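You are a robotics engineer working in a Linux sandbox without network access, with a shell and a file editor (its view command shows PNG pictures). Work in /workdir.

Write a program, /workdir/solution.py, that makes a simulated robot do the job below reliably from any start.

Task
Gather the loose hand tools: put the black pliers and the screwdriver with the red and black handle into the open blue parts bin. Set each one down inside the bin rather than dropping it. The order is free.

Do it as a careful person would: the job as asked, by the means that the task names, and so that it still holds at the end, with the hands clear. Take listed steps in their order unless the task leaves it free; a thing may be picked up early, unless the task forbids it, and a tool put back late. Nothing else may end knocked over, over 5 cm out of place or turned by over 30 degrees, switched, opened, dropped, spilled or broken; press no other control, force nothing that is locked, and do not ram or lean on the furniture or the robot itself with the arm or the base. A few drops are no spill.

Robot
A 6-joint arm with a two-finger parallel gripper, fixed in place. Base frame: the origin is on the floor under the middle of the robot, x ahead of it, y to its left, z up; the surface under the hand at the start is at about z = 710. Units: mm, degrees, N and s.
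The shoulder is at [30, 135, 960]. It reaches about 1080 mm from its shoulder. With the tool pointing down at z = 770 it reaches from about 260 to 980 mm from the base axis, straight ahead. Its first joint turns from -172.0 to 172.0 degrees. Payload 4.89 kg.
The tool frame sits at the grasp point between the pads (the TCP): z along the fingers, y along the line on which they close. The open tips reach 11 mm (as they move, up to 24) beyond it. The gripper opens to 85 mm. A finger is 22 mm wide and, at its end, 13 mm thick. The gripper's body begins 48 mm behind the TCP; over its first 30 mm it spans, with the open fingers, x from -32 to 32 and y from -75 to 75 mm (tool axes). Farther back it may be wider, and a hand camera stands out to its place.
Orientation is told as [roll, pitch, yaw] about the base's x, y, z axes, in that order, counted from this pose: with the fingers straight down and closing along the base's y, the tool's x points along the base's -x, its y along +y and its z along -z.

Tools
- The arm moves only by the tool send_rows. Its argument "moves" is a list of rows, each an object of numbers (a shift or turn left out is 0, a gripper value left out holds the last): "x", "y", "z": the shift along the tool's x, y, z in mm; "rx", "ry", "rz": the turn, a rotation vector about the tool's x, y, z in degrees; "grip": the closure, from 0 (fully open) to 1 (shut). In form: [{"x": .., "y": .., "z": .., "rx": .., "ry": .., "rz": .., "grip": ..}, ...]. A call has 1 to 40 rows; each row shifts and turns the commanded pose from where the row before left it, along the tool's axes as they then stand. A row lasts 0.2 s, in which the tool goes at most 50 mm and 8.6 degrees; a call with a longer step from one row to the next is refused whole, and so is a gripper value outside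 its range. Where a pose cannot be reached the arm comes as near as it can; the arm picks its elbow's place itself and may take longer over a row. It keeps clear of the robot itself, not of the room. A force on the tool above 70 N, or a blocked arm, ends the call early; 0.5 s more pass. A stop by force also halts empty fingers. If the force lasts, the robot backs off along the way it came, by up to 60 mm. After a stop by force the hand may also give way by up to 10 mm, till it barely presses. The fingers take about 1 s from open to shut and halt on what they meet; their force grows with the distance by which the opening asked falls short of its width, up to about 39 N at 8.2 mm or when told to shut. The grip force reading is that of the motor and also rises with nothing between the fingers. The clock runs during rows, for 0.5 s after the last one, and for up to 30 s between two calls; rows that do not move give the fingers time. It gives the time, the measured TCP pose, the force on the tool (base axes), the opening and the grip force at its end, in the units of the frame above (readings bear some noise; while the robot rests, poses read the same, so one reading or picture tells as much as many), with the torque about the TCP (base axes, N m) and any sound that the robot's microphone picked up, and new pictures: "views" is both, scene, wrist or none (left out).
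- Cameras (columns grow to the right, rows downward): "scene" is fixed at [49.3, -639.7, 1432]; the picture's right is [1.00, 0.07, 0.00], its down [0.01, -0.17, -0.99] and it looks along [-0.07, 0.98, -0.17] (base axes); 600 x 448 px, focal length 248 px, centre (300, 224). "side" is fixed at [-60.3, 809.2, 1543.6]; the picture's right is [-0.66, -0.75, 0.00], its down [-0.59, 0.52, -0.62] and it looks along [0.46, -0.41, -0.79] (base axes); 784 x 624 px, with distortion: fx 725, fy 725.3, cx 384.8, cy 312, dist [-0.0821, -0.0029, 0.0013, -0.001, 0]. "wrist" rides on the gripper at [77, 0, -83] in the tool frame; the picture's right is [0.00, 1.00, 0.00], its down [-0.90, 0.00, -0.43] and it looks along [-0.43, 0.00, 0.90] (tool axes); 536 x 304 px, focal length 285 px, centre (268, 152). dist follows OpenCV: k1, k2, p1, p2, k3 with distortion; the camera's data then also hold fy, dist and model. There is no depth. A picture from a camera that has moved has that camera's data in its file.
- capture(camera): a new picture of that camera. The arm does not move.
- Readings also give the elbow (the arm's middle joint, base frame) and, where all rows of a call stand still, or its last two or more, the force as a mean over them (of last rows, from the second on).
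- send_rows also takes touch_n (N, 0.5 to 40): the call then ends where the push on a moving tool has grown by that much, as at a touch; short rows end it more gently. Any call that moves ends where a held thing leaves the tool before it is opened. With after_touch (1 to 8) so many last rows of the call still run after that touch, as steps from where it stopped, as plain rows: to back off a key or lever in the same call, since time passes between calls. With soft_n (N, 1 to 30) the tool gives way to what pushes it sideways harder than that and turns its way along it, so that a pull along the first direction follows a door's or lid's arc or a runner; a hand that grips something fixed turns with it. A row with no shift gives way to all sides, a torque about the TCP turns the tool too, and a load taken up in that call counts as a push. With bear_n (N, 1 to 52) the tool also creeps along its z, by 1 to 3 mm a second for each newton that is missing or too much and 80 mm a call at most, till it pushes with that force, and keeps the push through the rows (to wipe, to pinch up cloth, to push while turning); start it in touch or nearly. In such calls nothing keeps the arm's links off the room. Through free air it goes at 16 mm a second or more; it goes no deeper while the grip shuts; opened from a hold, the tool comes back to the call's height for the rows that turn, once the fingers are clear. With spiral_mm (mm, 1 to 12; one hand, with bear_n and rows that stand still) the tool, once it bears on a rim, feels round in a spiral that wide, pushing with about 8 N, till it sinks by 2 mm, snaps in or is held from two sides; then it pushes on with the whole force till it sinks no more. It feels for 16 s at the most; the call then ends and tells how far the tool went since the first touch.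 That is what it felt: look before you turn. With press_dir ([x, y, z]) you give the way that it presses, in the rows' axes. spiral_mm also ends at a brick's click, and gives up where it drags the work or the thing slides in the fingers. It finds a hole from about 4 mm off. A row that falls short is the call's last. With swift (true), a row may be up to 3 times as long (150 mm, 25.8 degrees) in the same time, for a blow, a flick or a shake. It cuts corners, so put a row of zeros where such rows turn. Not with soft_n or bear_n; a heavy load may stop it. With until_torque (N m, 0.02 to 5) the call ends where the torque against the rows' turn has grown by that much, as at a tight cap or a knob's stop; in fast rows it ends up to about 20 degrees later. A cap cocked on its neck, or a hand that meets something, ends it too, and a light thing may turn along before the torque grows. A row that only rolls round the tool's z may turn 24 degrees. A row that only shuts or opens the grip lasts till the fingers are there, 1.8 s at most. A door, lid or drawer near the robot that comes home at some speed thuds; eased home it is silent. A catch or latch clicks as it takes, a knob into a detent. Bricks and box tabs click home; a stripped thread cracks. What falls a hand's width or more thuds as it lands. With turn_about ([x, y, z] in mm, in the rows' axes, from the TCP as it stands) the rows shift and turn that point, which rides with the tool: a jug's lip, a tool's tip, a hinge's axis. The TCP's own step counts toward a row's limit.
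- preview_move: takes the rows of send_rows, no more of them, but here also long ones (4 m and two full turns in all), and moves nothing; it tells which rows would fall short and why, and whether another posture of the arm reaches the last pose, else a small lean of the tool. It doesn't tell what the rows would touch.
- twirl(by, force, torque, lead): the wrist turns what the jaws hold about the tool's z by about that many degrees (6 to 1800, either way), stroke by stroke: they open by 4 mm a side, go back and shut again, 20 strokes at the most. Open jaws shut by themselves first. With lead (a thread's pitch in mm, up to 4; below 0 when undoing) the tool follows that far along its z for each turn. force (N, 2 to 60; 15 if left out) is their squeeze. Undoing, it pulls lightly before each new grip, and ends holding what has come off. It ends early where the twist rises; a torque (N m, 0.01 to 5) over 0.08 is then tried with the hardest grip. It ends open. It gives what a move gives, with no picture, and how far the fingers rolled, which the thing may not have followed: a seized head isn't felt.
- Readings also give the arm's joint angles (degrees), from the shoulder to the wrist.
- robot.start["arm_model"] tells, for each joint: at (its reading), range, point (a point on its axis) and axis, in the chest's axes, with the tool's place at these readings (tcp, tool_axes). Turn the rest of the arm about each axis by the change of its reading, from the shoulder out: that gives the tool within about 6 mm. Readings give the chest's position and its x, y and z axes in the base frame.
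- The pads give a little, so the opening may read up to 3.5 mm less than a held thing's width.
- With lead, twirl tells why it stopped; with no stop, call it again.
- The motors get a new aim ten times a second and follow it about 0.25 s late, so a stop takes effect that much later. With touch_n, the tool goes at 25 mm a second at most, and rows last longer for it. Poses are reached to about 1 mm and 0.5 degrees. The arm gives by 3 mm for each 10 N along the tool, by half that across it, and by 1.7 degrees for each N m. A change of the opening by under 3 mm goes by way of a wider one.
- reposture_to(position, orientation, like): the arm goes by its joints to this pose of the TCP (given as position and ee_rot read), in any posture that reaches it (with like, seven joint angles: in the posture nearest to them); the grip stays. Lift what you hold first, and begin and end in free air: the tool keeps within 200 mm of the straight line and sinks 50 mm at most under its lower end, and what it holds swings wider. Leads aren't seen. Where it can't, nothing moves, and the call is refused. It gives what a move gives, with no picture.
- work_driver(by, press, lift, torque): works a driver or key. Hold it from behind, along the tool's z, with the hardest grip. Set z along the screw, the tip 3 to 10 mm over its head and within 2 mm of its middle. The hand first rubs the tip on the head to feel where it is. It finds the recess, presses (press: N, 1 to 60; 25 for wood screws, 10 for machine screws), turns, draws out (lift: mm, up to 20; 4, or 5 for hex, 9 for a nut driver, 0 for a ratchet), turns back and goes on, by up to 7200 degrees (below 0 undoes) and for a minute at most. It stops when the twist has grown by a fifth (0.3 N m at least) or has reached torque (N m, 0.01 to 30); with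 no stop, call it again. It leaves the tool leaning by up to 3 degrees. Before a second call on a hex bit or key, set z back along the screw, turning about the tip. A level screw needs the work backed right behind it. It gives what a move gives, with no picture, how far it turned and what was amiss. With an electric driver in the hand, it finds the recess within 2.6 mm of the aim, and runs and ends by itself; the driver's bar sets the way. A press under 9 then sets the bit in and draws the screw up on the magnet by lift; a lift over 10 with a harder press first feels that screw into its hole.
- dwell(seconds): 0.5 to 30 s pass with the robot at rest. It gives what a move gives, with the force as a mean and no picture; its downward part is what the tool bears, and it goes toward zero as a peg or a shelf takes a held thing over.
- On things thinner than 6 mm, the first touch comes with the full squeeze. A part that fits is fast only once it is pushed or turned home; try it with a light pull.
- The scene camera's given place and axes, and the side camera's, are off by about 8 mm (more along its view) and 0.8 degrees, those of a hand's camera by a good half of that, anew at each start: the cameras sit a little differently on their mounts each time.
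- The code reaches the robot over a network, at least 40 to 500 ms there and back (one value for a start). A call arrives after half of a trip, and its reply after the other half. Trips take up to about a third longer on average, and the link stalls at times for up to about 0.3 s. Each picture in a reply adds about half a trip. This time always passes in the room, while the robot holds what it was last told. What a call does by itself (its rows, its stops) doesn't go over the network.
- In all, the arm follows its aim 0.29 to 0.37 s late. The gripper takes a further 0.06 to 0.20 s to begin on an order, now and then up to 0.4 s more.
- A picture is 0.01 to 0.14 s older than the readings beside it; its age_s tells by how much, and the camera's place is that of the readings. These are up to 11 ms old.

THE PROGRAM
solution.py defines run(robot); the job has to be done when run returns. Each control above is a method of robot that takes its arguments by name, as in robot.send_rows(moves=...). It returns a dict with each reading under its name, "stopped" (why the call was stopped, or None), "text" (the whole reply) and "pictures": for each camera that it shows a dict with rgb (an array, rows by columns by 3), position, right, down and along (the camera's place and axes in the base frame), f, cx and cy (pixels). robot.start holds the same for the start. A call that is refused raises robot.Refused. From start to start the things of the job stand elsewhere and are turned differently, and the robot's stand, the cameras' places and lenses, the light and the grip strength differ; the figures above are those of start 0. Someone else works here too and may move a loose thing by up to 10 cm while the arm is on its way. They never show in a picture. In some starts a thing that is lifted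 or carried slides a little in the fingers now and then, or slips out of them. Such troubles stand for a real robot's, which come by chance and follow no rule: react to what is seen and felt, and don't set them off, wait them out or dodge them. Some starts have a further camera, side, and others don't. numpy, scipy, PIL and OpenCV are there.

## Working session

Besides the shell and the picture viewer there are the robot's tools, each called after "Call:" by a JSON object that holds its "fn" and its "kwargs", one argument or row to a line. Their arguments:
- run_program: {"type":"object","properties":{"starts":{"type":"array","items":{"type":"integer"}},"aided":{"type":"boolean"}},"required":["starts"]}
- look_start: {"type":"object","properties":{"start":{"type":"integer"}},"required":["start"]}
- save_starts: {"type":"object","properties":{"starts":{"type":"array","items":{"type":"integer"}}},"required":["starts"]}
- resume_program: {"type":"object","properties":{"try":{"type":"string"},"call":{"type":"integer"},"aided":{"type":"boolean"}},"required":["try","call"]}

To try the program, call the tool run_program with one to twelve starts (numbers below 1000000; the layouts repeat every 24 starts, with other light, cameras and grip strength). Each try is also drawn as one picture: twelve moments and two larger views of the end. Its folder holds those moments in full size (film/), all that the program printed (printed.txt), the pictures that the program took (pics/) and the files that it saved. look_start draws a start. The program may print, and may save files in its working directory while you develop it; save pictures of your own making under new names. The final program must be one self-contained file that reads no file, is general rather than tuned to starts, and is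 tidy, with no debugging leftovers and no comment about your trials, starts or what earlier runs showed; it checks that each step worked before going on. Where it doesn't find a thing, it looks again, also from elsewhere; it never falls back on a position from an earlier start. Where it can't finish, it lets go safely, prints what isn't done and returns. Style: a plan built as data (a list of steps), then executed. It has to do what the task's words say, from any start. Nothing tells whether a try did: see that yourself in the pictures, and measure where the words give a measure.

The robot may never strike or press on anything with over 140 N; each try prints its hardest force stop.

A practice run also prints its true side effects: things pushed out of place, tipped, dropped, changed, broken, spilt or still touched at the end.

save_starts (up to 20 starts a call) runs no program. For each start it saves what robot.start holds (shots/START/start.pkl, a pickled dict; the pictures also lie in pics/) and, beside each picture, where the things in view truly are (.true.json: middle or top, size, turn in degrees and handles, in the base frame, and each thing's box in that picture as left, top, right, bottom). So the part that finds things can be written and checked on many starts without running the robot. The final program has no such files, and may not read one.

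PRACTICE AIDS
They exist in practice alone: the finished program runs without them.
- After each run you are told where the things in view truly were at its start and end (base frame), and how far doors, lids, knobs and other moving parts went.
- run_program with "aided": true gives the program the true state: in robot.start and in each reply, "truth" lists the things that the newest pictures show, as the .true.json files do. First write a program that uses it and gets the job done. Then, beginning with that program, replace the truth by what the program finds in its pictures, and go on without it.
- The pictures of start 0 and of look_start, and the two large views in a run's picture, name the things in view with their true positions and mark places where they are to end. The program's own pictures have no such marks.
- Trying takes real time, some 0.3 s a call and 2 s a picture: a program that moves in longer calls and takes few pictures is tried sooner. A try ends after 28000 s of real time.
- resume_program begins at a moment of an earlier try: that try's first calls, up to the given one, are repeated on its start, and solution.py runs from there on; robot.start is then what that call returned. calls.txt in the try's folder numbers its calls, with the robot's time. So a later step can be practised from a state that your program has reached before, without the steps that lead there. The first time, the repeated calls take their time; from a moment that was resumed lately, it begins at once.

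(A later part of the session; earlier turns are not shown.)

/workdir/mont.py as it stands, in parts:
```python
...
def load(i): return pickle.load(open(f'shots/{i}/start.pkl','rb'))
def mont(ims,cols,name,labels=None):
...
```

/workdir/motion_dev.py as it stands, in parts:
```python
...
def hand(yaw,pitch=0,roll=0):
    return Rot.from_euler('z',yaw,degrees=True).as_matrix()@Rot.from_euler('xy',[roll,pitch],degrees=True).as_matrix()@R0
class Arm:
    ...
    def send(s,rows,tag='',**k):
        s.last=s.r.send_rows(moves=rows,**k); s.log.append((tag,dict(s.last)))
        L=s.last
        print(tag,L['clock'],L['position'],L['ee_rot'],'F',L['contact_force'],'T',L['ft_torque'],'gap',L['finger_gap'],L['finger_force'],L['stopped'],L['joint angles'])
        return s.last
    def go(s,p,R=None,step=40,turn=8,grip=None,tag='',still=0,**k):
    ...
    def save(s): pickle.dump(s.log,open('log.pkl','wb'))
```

View /workdir/v/m.png

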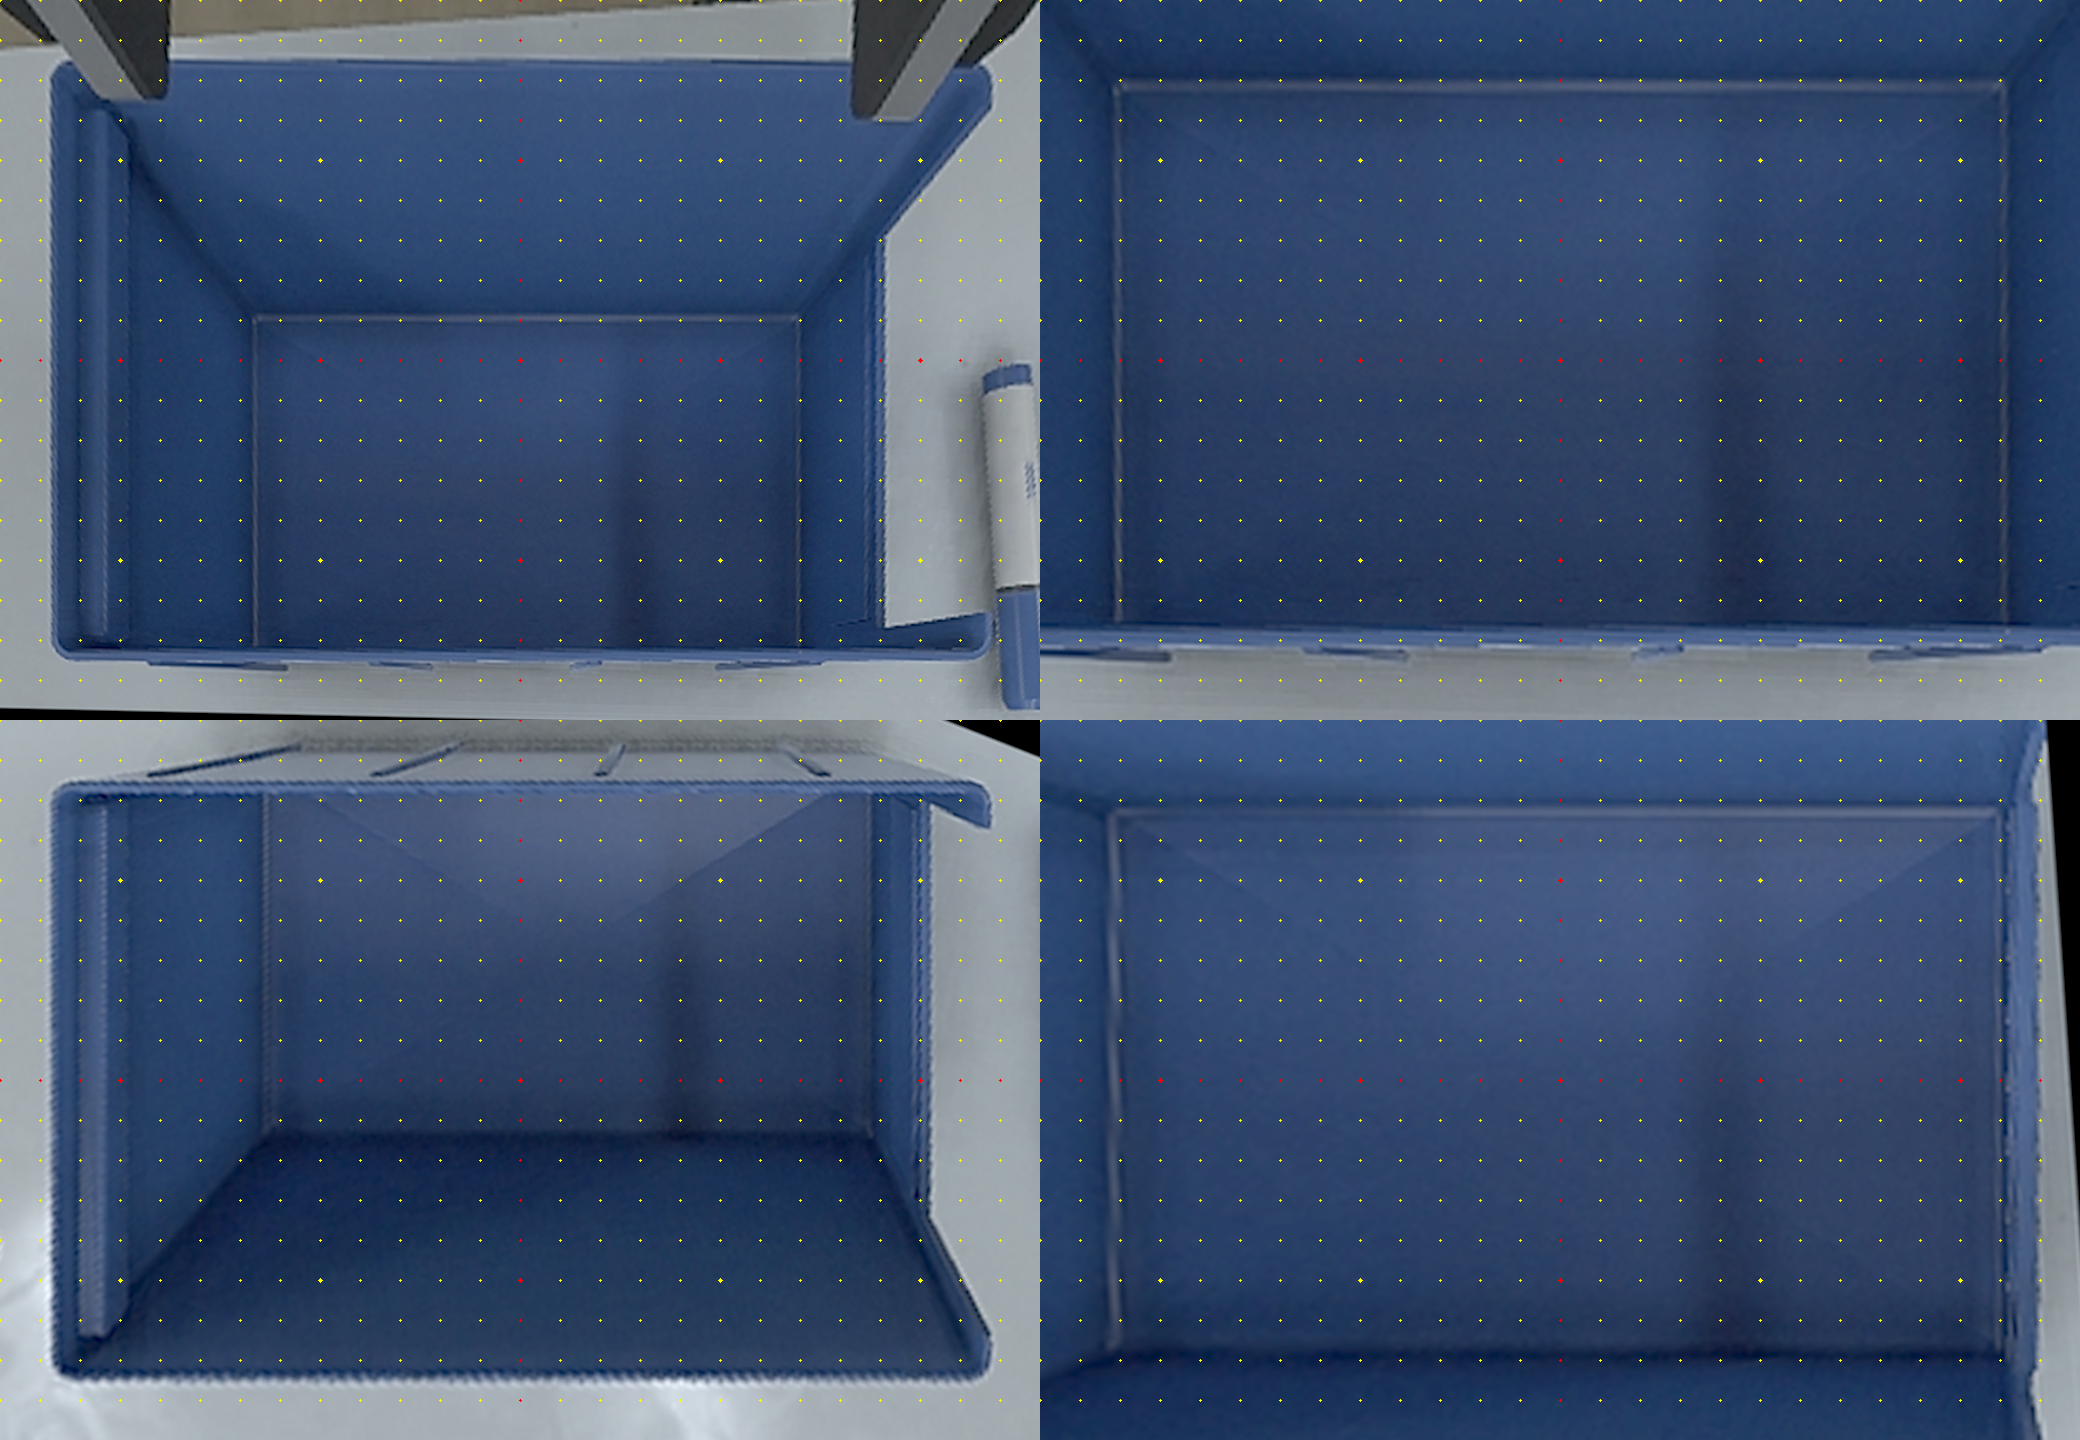

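View /workdir/v/m2.png

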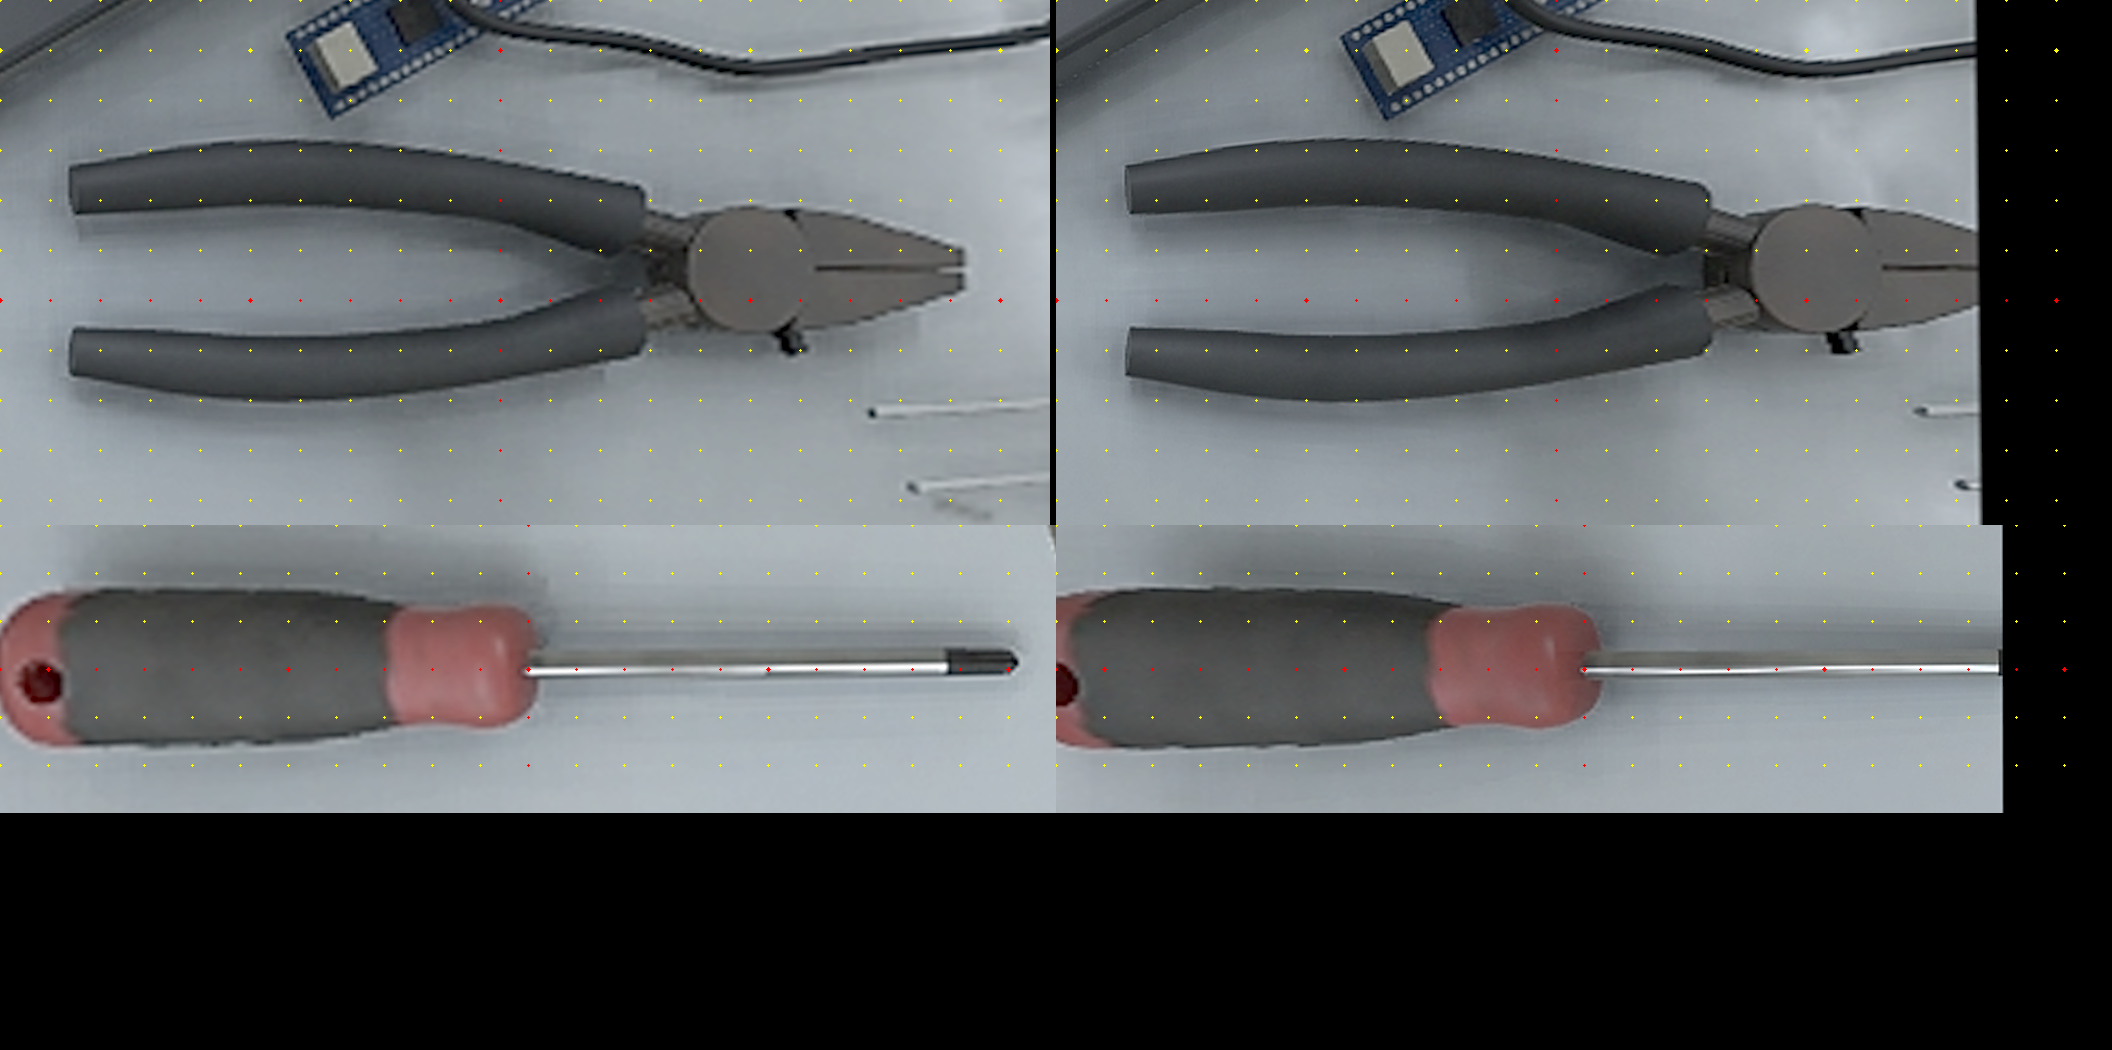

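```bash
cd /workdir; cat motion_dev.py > solution.py; cat >> solution.py <<'E'
def run(robot):
    a=Arm(robot)
    def tr(n):
        for t in a.last.get('truth',[]):
            if t['name']==n: print('    ',n,t.get('centre',t.get('top')),t.get('yaw'),t.get('tilt'),t.get('now'))
    bc=np.array([310.7,645.6,0]); by=-131.4
    d=lambda y:np.array([math.cos(math.radians(y)),math.sin(math.radians(y)),0])
    Z=lambda z:np.array([0,0,z])
    a.go([*a.p[:2],1000],tag='up')
    R=hand(by+180)
    a.go(bc+Z(900),R,tag='over')
    for g in (.2,.3,.4,.5,.6,.8,1.0,.4):
        a.send([{'grip':g}],f'grip{g}',views='wrist')
    a.go(bc+Z(860),R,tag='over')
    p=robot.capture(camera='side'); a.log.append(('side',p))
    a.go(bc+Z(734),R,tag='down',step=5,touch_n=3,views='wrist'); tr('parts bin')
    p=robot.capture(camera='side'); a.log.append(('side',p))
    a.go(bc+Z(734)+10*d(by+90),R,tag='left',step=2,still=3,views='wrist'); tr('parts bin')
    a.go(bc+Z(734)-10*d(by+90),R,tag='right',step=2,still=3,views='wrist'); tr('parts bin')
    a.go(bc+Z(734)-5*d(by+90),R,tag='mid',step=2,still=3,views='wrist'); tr('parts bin')
    a.go(bc+Z(734)-5*d(by+90)+60*d(by),R,tag='front',step=5,still=3,views='wrist'); tr('parts bin')
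    a.go(bc+Z(734)-5*d(by+90)-80*d(by),R,tag='back',step=5,still=3,views='wrist'); tr('parts bin')
    a.go(bc+Z(734)-5*d(by+90)-60*d(by),R,tag='back',step=5,still=3,views='wrist'); tr('parts bin')
    a.go(a.p+Z(200),R,tag='up',views='wrist');tr('parts bin')
    # pliers
    g=np.array([677,605,0])+10*d(60)-6.3*d(150); R=hand(60)
    a.go(g+Z(900),R,tag='pl',grip=.36)
    a.go(g+Z(760),R,tag='pl',still=2,views='wrist')
    a.go(g+Z(720),R,tag='touch',step=4,touch_n=3,views='wrist')
    a.go(a.p+Z(4),R,tag='back',still=3)
    a.send([{'grip':1.0}],'close',views='wrist')
    a.send([{'x':0}]*4,'rest')
    a.go(a.p+Z(60),R,tag='lift',step=15,still=5,views='wrist'); tr('black pliers');tr('pliers handle')
    a.last=robot.dwell(seconds=2); print(a.last['text'])
    a.go(a.p-Z(70),R,tag='down',step=4,touch_n=3,views='wrist'); tr('black pliers')
    a.send([{'grip':.36}],'open',views='wrist'); tr('black pliers')
    a.go(a.p+Z(160),R,tag='up')
    g=np.array([419,257,0])-52*d(-120)
    a.go(g+Z(860),R,tag='sd',grip=.3)
    a.go(g+Z(760),R,tag='sd',still=2,views='wrist')
    a.go(g+Z(736),R,tag='touch',step=4,touch_n=3,views='wrist')
    a.send([{'grip':1.0}],'close',views='wrist')
    a.send([{'x':0}]*4,'rest')
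    a.go(a.p+Z(60),R,tag='lift',step=15,still=5,views='wrist'); tr('cross screwdriver')
    a.last=robot.dwell(seconds=2); print(a.last['text'])
    a.go(a.p-Z(70),R,tag='down',step=4,touch_n=3,views='wrist'); tr('cross screwdriver')
    a.send([{'grip':.5}],'open',views='wrist'); tr('cross screwdriver')
    a.go(a.p+Z(160),R,tag='up')
    a.save()
E
```

```text
(no output)
```

Call:
{"fn": "run_program", "kwargs": {
  "starts": [0],
  "aided": true
}}

```text
start 0: the program ran to its end; ended at 96 s after 42 calls; force stops 0; side effects: parts bin was pushed out of place; picture: runs/004_start0/film.png
truly, at the start (base frame, mm): black pliers middle [677.0, 605.0, 717.0], turned -120.0 degrees; parts bin top [311.0, 645.0, 714.0], turned -41.0 degrees; cross screwdriver middle [419.0, 257.0, 725.0], turned -120.0 degrees; space bar middle [749.0, 376.0, 731.0], slid to -0.0 (shut 0.0, open 2.0); black laptop middle [789.0, 360.0, 720.0], turned -60.0 degrees
truly, at the end (base frame, mm): black pliers middle [674.0, 608.0, 717.0], turned -120.0 degrees; parts bin top [355.0, 697.0, 714.0], turned -41.0 degrees; cross screwdriver middle [477.0, 294.0, 725.0], turned -118.0 degrees; marker pen middle [198.0, 481.0, 719.0], turned -45.0 degrees; space bar middle [749.0, 376.0, 731.0], slid to -0.0 (shut 0.0, open 2.0); black laptop middle [789.0, 360.0, 720.0], turned -60.0 degrees; laptop charging plug middle [734.0, 545.0, 722.0], turned 117.0 degrees; pliers handle middle [687.0, 592.0, 717.0], turned to 0.6 degrees (shut 0.0, open 30.0); blue circuit board middle [721.0, 563.0, 714.0], turned 31.0 degrees; parts bin middle [355.0, 697.0, 772.0], turned -41.0 degrees
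truly, parts that move: space bar slides from 0 (shut) to 2 (open) mm: -0 at the start, -0 to -0 on the way, -0 at the end; pliers handle turns from 0 (shut) to 30 (open) degrees: -0 at the start, -0 to 0.6 on the way, 0.6 at the end; orange box lid turns from 0 (shut) to 120 (open) degrees: 2 at the start, 2 to 2 on the way, 2 at the end; black laptop lid turns from 0 (shut) to 105 (open) degrees: 107 at the start, 107 to 107 on the way, 107 at the end
p 54.9 0.0 None [35.4, 68.4, 0.0, 40.5, 108.7, 90.0, -24.6]
     black pliers [674.0, 608.0, 717.0] -120.0 0 None
up 72.7 [687.8, 609.1, 907.4] [-0.1, -0.1, 60.0] F [0.1, -0.7, 0.3] T [-0.02, -0.02, 0.0] gap 54.9 0.1 None [35.3, 61.2, 0.0, 31.1, 92.4, 90.1, -24.6]
sd 75.6 [444.5, 303.1, 858.4] [-0.1, -0.2, 59.9] F [0.2, 0.7, -0.6] T [0.03, 0.02, 0.0] gap 59.6 0.0 None [22.3, 12.4, 0.0, 122.2, 134.7, 90.0, -37.6]
sd 77.4 [444.8, 303.9, 760.8] [-0.1, -0.1, 59.9] F [-0.1, 0.2, -0.6] T [0.0, 0.01, 0.0] gap 59.6 0.0 None [22.5, 25.1, 0.0, 125.7, 150.9, 90.0, -37.5]
touch 79.2 [445.3, 301.6, 751.3] [0.2, 0.2, 59.9] F [-0.5, -0.4, 1.0] T [-0.02, -0.04, -0.02] gap 59.6 0.3 stopped in row 5: the force on the tool changed by as much as was asked; the commanded pose now lies on the row's line, as far along as the tool got [22.1, 26.4, 0.0, 125.8, 151.9, 89.9, -37.8]
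close 81.3 [445.1, 301.1, 753.6] [0.3, -0.1, 60.3] F [-1.0, -1.4, 5.8] T [-0.03, -0.03, 0.0] gap 0.1 29.3 None [22.0, 26.0, 0.0, 126.0, 151.8, 89.7, -38.3]
rest 83.0 [445.1, 301.3, 753.5] [0.3, -0.1, 60.3] F [-2.2, -2.4, 4.7] T [-0.02, -0.04, -0.01] gap 0.1 29.4 None [22.0, 26.0, 0.0, 126.0, 151.8, 89.7, -38.3]
lift 85.6 [445.8, 302.4, 811.5] [0.1, 0.3, 59.8] F [0.1, 0.4, -0.3] T [-0.01, 0.0, 0.0] gap 0.1 29.5 None [22.3, 18.2, 0.0, 124.0, 141.9, 90.1, -37.5]
     cross screwdriver [460.0, 302.0, 725.0] -118.0 65 None
clock: 88.4
position: [445.8, 302.4, 811.5]
ee_rot: [0.1, 0.3, 59.8]
contact_force: [-0.3, 0.1, -0.1]
mean force: [0.18, -0.2, -0.09]
ft_torque: [0.01, 0.0, 0.01]
finger_gap: 0.1
finger_force: 29.6
joint angles: [22.3, 18.2, 0.0, 124.0, 141.9, 90.1, -37.5]
elbow: [180.9, 57.7, 1368.2]
chest position: [0.0, 0.0, 960.1]
chest axes: [[1.0, 0.0, 0.0], [0.0, 1.0, 0.0], [0.0, 0.0, 1.0]]
down 92.4 [445.8, 302.0, 755.4] [-0.3, 0.0, 59.8] F [-0.8, -0.1, 0.0] T [-0.02, -0.01, 0.01] gap 0.1 28.9 stopped in row 16: the force on the tool changed by as much as was asked; the commanded pose now lies on the row's line, as far along as the tool got [22.3, 25.8, 0.0, 125.9, 151.9, 90.3, -37.4]
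     cross screwdriver [461.0, 302.0, 725.0] -118.0 64 None
open 94.1 [445.5, 302.0, 755.8] [-0.4, 0.0, 60.2] F [-0.3, -1.0, 0.4] T [0.01, -0.05, 0.0] gap 43.1 0.1 None [22.4, 25.8, 0.0, 126.0, 152.0, 90.3, -37.9]
     cross screwdriver [480.0, 292.0, 726.0] -118.0 12 None
up 95.8 [446.4, 300.1, 916.0] [0.1, -0.1, 59.8] F [-0.2, 0.0, 0.4] T [-0.01, 0.0, 0.0] gap 43.1 0.0 None [21.9, 6.6, 0.0, 118.3, 124.8, 89.9, -37.9]
```

```bash
cd /workdir; head -62 runs/004_start0/printed.txt | cut -c1-210 | sed 's/stopped in row \([0-9]*\).*/STOP \1/'; python3 - <<'E'
import pickle,cv2,numpy as np
from mont import mont
L=pickle.load(open('runs/004_start0/log.pkl','rb'))
ims=[];lab=[];S=[]
for k,(t,r) in enumerate(L):
    p=r.get('pictures',{}).get('wrist')
    if p is not None and k>8: ims.append(p['rgb']);lab.append(f'{k} {t}')
    if t=='side': S.append(r['pictures']['side']['rgb']); print(r.keys())
mont(ims,5,'v/m.png',lab)
mont([cv2.resize((255*(s[150:560,130:480]/255.)**.6).astype(np.uint8),None,fx=2,fy=2) for s in S],2,'v/m2.png')
E
```

```text
up 1.0 [508.2, 236.5, 999.6] [0.0, 0.0, 0.0] F [0.6, -0.2, -0.2] T [0.0, 0.0, -0.03] gap 85.3 0.1 None [12.5, 3.2, 0.0, 108.2, 111.3, 90.0, 12.5]
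over 4.3 [308.3, 646.5, 900.4] [0.0, -0.2, 48.6] F [0.1, -0.5, -0.1] T [0.03, 0.03, 0.0] gap 85.3 0.1 None [57.8, 32.5, 0.0, 84.2, 116.9, 90.0, 9.2]
grip0.2 5.7 [308.5, 646.0, 900.5] [-0.1, -0.1, 48.6] F [0.4, 0.5, -0.2] T [0.03, 0.02, -0.01] gap 68.2 0.0 None [57.8, 32.5, 0.0, 84.2, 116.8, 90.1, 9.2]
grip0.3 7.2 [308.5, 646.0, 900.4] [-0.1, -0.1, 48.6] F [0.2, -0.8, -0.2] T [0.0, 0.04, -0.02] gap 59.1 0.2 None [57.8, 32.5, 0.0, 84.2, 116.8, 90.1, 9.2]
grip0.4 8.5 [308.5, 646.0, 900.4] [-0.1, -0.1, 48.6] F [0.1, -0.5, 0.8] T [-0.01, 0.0, 0.0] gap 51.2 0.1 None [57.8, 32.5, 0.0, 84.2, 116.8, 90.1, 9.2]
grip0.5 9.8 [308.5, 646.0, 900.4] [-0.1, -0.1, 48.6] F [0.0, 0.2, -0.7] T [-0.02, 0.01, -0.01] gap 42.5 0.0 None [57.8, 32.5, 0.0, 84.2, 116.8, 90.1, 9.2]
grip0.6 11.1 [308.5, 646.0, 900.4] [-0.1, -0.1, 48.6] F [1.1, -0.1, 0.1] T [-0.02, 0.0, 0.01] gap 34.6 0.0 None [57.8, 32.5, 0.0, 84.2, 116.8, 90.1, 9.2]
grip0.8 12.6 [308.5, 646.0, 900.4] [-0.1, -0.1, 48.6] F [-0.2, -0.2, -0.9] T [0.0, 0.01, 0.01] gap 17.4 0.0 None [57.8, 32.5, 0.0, 84.2, 116.8, 90.1, 9.2]
grip1.0 14.1 [308.5, 646.0, 900.4] [-0.1, -0.1, 48.6] F [0.4, 0.2, -0.5] T [0.04, 0.02, 0.0] gap 0.0 29.2 None [57.8, 32.5, 0.0, 84.2, 116.8, 90.1, 9.2]
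grip0.4 16.0 [308.5, 646.0, 900.4] [-0.1, -0.1, 48.6] F [-1.1, -0.4, -0.5] T [0.02, 0.02, 0.0] gap 51.0 0.0 None [57.8, 32.5, 0.0, 84.2, 116.8, 90.1, 9.2]
over 17.3 [311.4, 645.5, 860.1] [0.0, -0.1, 48.6] F [0.2, 0.8, -0.4] T [0.03, -0.01, 0.04] gap 51.0 0.0 None [57.6, 35.2, 0.0, 86.3, 121.7, 90.1, 9.0]
down 23.6 [313.2, 645.6, 735.2] [-0.1, -0.1, 48.6] F [-0.4, -0.1, 0.9] T [0.0, 0.04, -0.01] gap 51.0 0.0 None [57.5, 45.8, 0.0, 89.6, 135.5, 90.1, 8.8]
     parts bin [311.0, 645.0, 714.0] -41.0 None None
     parts bin [311.0, 645.0, 772.0] -41.0 0 None
left 26.5 [317.8, 639.5, 734.8] [0.2, 0.2, 48.6] F [-1.6, 1.8, 2.2] T [-0.01, -0.06, 0.0] gap 51.0 0.1 None [56.8, 45.5, 0.0, 90.2, 135.6, 89.8, 8.1]
     parts bin [313.0, 643.0, 714.0] -41.0 None None
     parts bin [313.0, 643.0, 772.0] -41.0 0 None
right 30.0 [303.0, 651.4, 734.7] [0.0, 0.2, 48.6] F [0.9, -1.2, 3.4] T [-0.04, -0.06, 0.02] gap 51.0 0.1 None [58.4, 46.1, 0.0, 89.0, 134.9, 89.9, 9.8]
     parts bin [308.0, 648.0, 714.0] -41.0 None None
     parts bin [308.0, 648.0, 772.0] -41.0 0 None
mid 32.1 [306.4, 649.3, 734.4] [0.1, -0.2, 48.7] F [-1.6, 0.1, 4.6] T [0.0, 0.06, 0.01] gap 51.1 0.8 None [58.1, 45.9, 0.0, 89.5, 135.6, 90.0, 9.4]
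     parts bin [310.0, 647.0, 714.0] -41.0 None None
     parts bin [310.0, 647.0, 772.0] -41.0 0 None
front 36.0 [268.0, 604.0, 734.8] [0.0, -0.3, 48.7] F [1.7, 0.1, 4.5] T [0.02, 0.04, -0.04] gap 51.1 1.1 None [58.9, 40.8, 0.0, 100.4, 141.5, 90.1, 10.2]
     parts bin [275.0, 607.0, 714.0] -41.0 None None
     parts bin [275.0, 607.0, 772.0] -41.0 0 None
back 43.1 [360.0, 707.7, 734.6] [0.0, 0.0, 48.7] F [-2.9, -3.0, 7.8] T [-0.07, 0.06, 0.0] gap 51.1 1.7 None [57.0, 53.8, 0.0, 72.9, 126.7, 90.0, 8.3]
     parts bin [365.0, 709.0, 714.0] -41.0 None None
     parts bin [365.0, 709.0, 772.0] -41.0 0 None
back 45.4 [349.2, 695.1, 734.5] [0.0, 0.1, 48.2] F [2.5, 1.8, 9.4] T [0.05, -0.07, 0.04] gap 51.1 1.5 None [57.1, 52.0, 0.0, 76.6, 128.5, 90.0, 8.9]
     parts bin [355.0, 698.0, 714.0] -41.0 None None
     parts bin [355.0, 698.0, 772.0] -41.0 0 None
up 47.3 [348.8, 693.0, 933.6] [0.0, 0.3, 48.7] F [-0.3, 0.2, -1.1] T [0.0, 0.02, 0.01] gap 50.7 0.1 None [57.1, 38.6, 0.0, 68.5, 106.9, 89.9, 8.4]
     parts bin [355.0, 697.0, 714.0] -41.0 None None
     parts bin [355.0, 697.0, 772.0] -41.0 0 None
pl 50.3 [686.3, 610.9, 898.9] [-0.3, 0.1, 60.0] F [-0.6, -0.8, 0.0] T [-0.04, -0.03, 0.03] gap 54.8 0.1 None [35.6, 61.5, 0.0, 31.8, 93.3, 90.3, -24.4]
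pl 52.3 [687.5, 614.3, 759.2] [0.1, -0.2, 60.0] F [0.6, -0.2, -0.7] T [-0.01, 0.0, 0.01] gap 54.8 0.1 None [35.6, 67.9, 0.0, 39.8, 107.8, 89.9, -24.4]
touch 55.1 [688.1, 610.6, 729.9] [0.1, -0.2, 60.0] F [-0.4, -0.1, 0.7] T [-0.02, 0.01, 0.03] gap 54.8 0.1 STOP 10
back 56.8 [687.3, 610.6, 734.0] [-0.2, 0.3, 60.0] F [0.3, 0.5, -1.0] T [0.01, 0.02, -0.02] gap 54.8 0.0 None [35.5, 69.3, 0.0, 40.8, 109.9, 90.3, -24.5]
close 59.0 [687.3, 610.5, 734.2] [-0.3, 0.3, 60.0] F [-1.4, 0.4, -0.5] T [0.01, -0.01, 0.0] gap 43.4 38.4 None [35.5, 69.2, 0.0, 40.8, 109.9, 90.3, -24.5]
rest 60.7 [687.3, 610.5, 734.2] [-0.3, 0.3, 60.0] F [0.3, -0.5, -0.3] T [0.0, -0.01, 0.01] gap 43.4 37.8 None [35.5, 69.2, 0.0, 40.8, 109.9, 90.3, -24.5]
lift 62.8 [687.7, 610.0, 794.6] [0.3, -0.1, 59.9] F [0.1, 0.3, -0.5] T [-0.01, -0.02, 0.01] gap 0.4 31.2 STOP 7
     black pliers [674.0, 607.0, 717.0] -120.0 0 None
     pliers handle [687.0, 592.0, 717.0] None None 0.1
clock: 65.6
position: [687.7, 610.0, 794.6]
ee_rot: [0.3, -0.1, 59.9]
contact_force: [0.2, -0.2, 0.6]
mean force: [0.05, -0.08, 0.06]
ft_torque: [-0.05, -0.03, 0.0]
finger_gap: 0.4
finger_force: 31.5
joint angles: [35.3, 65.3, 0.0, 39.7, 105.0, 89.7, -24.7]
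elbow: [368.1, 226.2, 1138.1]
chest position: [0.0, 0.0, 960.1]
chest axes: [[1.0, 0.0, 0.0], [0.0, 1.0, 0.0], [0.0, 0.0, 1.0]]
down 69.1 [687.8, 610.1, 747.9] [0.3, -0.2, 60.0] F [-0.6, 0.2, 1.0] T [0.02, -0.04, -0.01] gap 0.4 31.5 STOP 14
     black pliers [675.0, 608.0, 717.0] -120.0 0 None
open 71.0 [688.0, 610.1, 747.5] [0.0, 0.2, 60.0] F [-0.4, 0.1, -0.5] T [-0.02, -0.03, 0.01] gap 54.9 0.0 None [35.4, 68.4, 0.0, 40.5, 108.7, 90.0, -24.6]
     black pliers [674.0, 608.0, 717.0] -120.0 0 None
up 72.7 [687.8, 609.1, 907.4] [-0.1, -0.1, 60.0] F [0.1, -0.7, 0.3] T [-0.02, -0.02, 0.0] gap 54.9 0.1 None [35.3, 61.2, 0.0, 31.1, 92.4, 90.1, -24.6]
sd 75.6 [444.5, 303.1, 858.4] [-0.1, -0.2, 59.9] F [0.2, 0.7, -0.6] T [0.03, 0.02, 0.0] gap 59.6 0.0 None [22.3, 12.4, 0.0, 122.2, 134.7, 90.0, -37.6]
dict_keys(['stopped', 'text', 'taken', 'truth', 'pictures'])
dict_keys(['stopped', 'text', 'taken', 'truth', 'pictures'])
```

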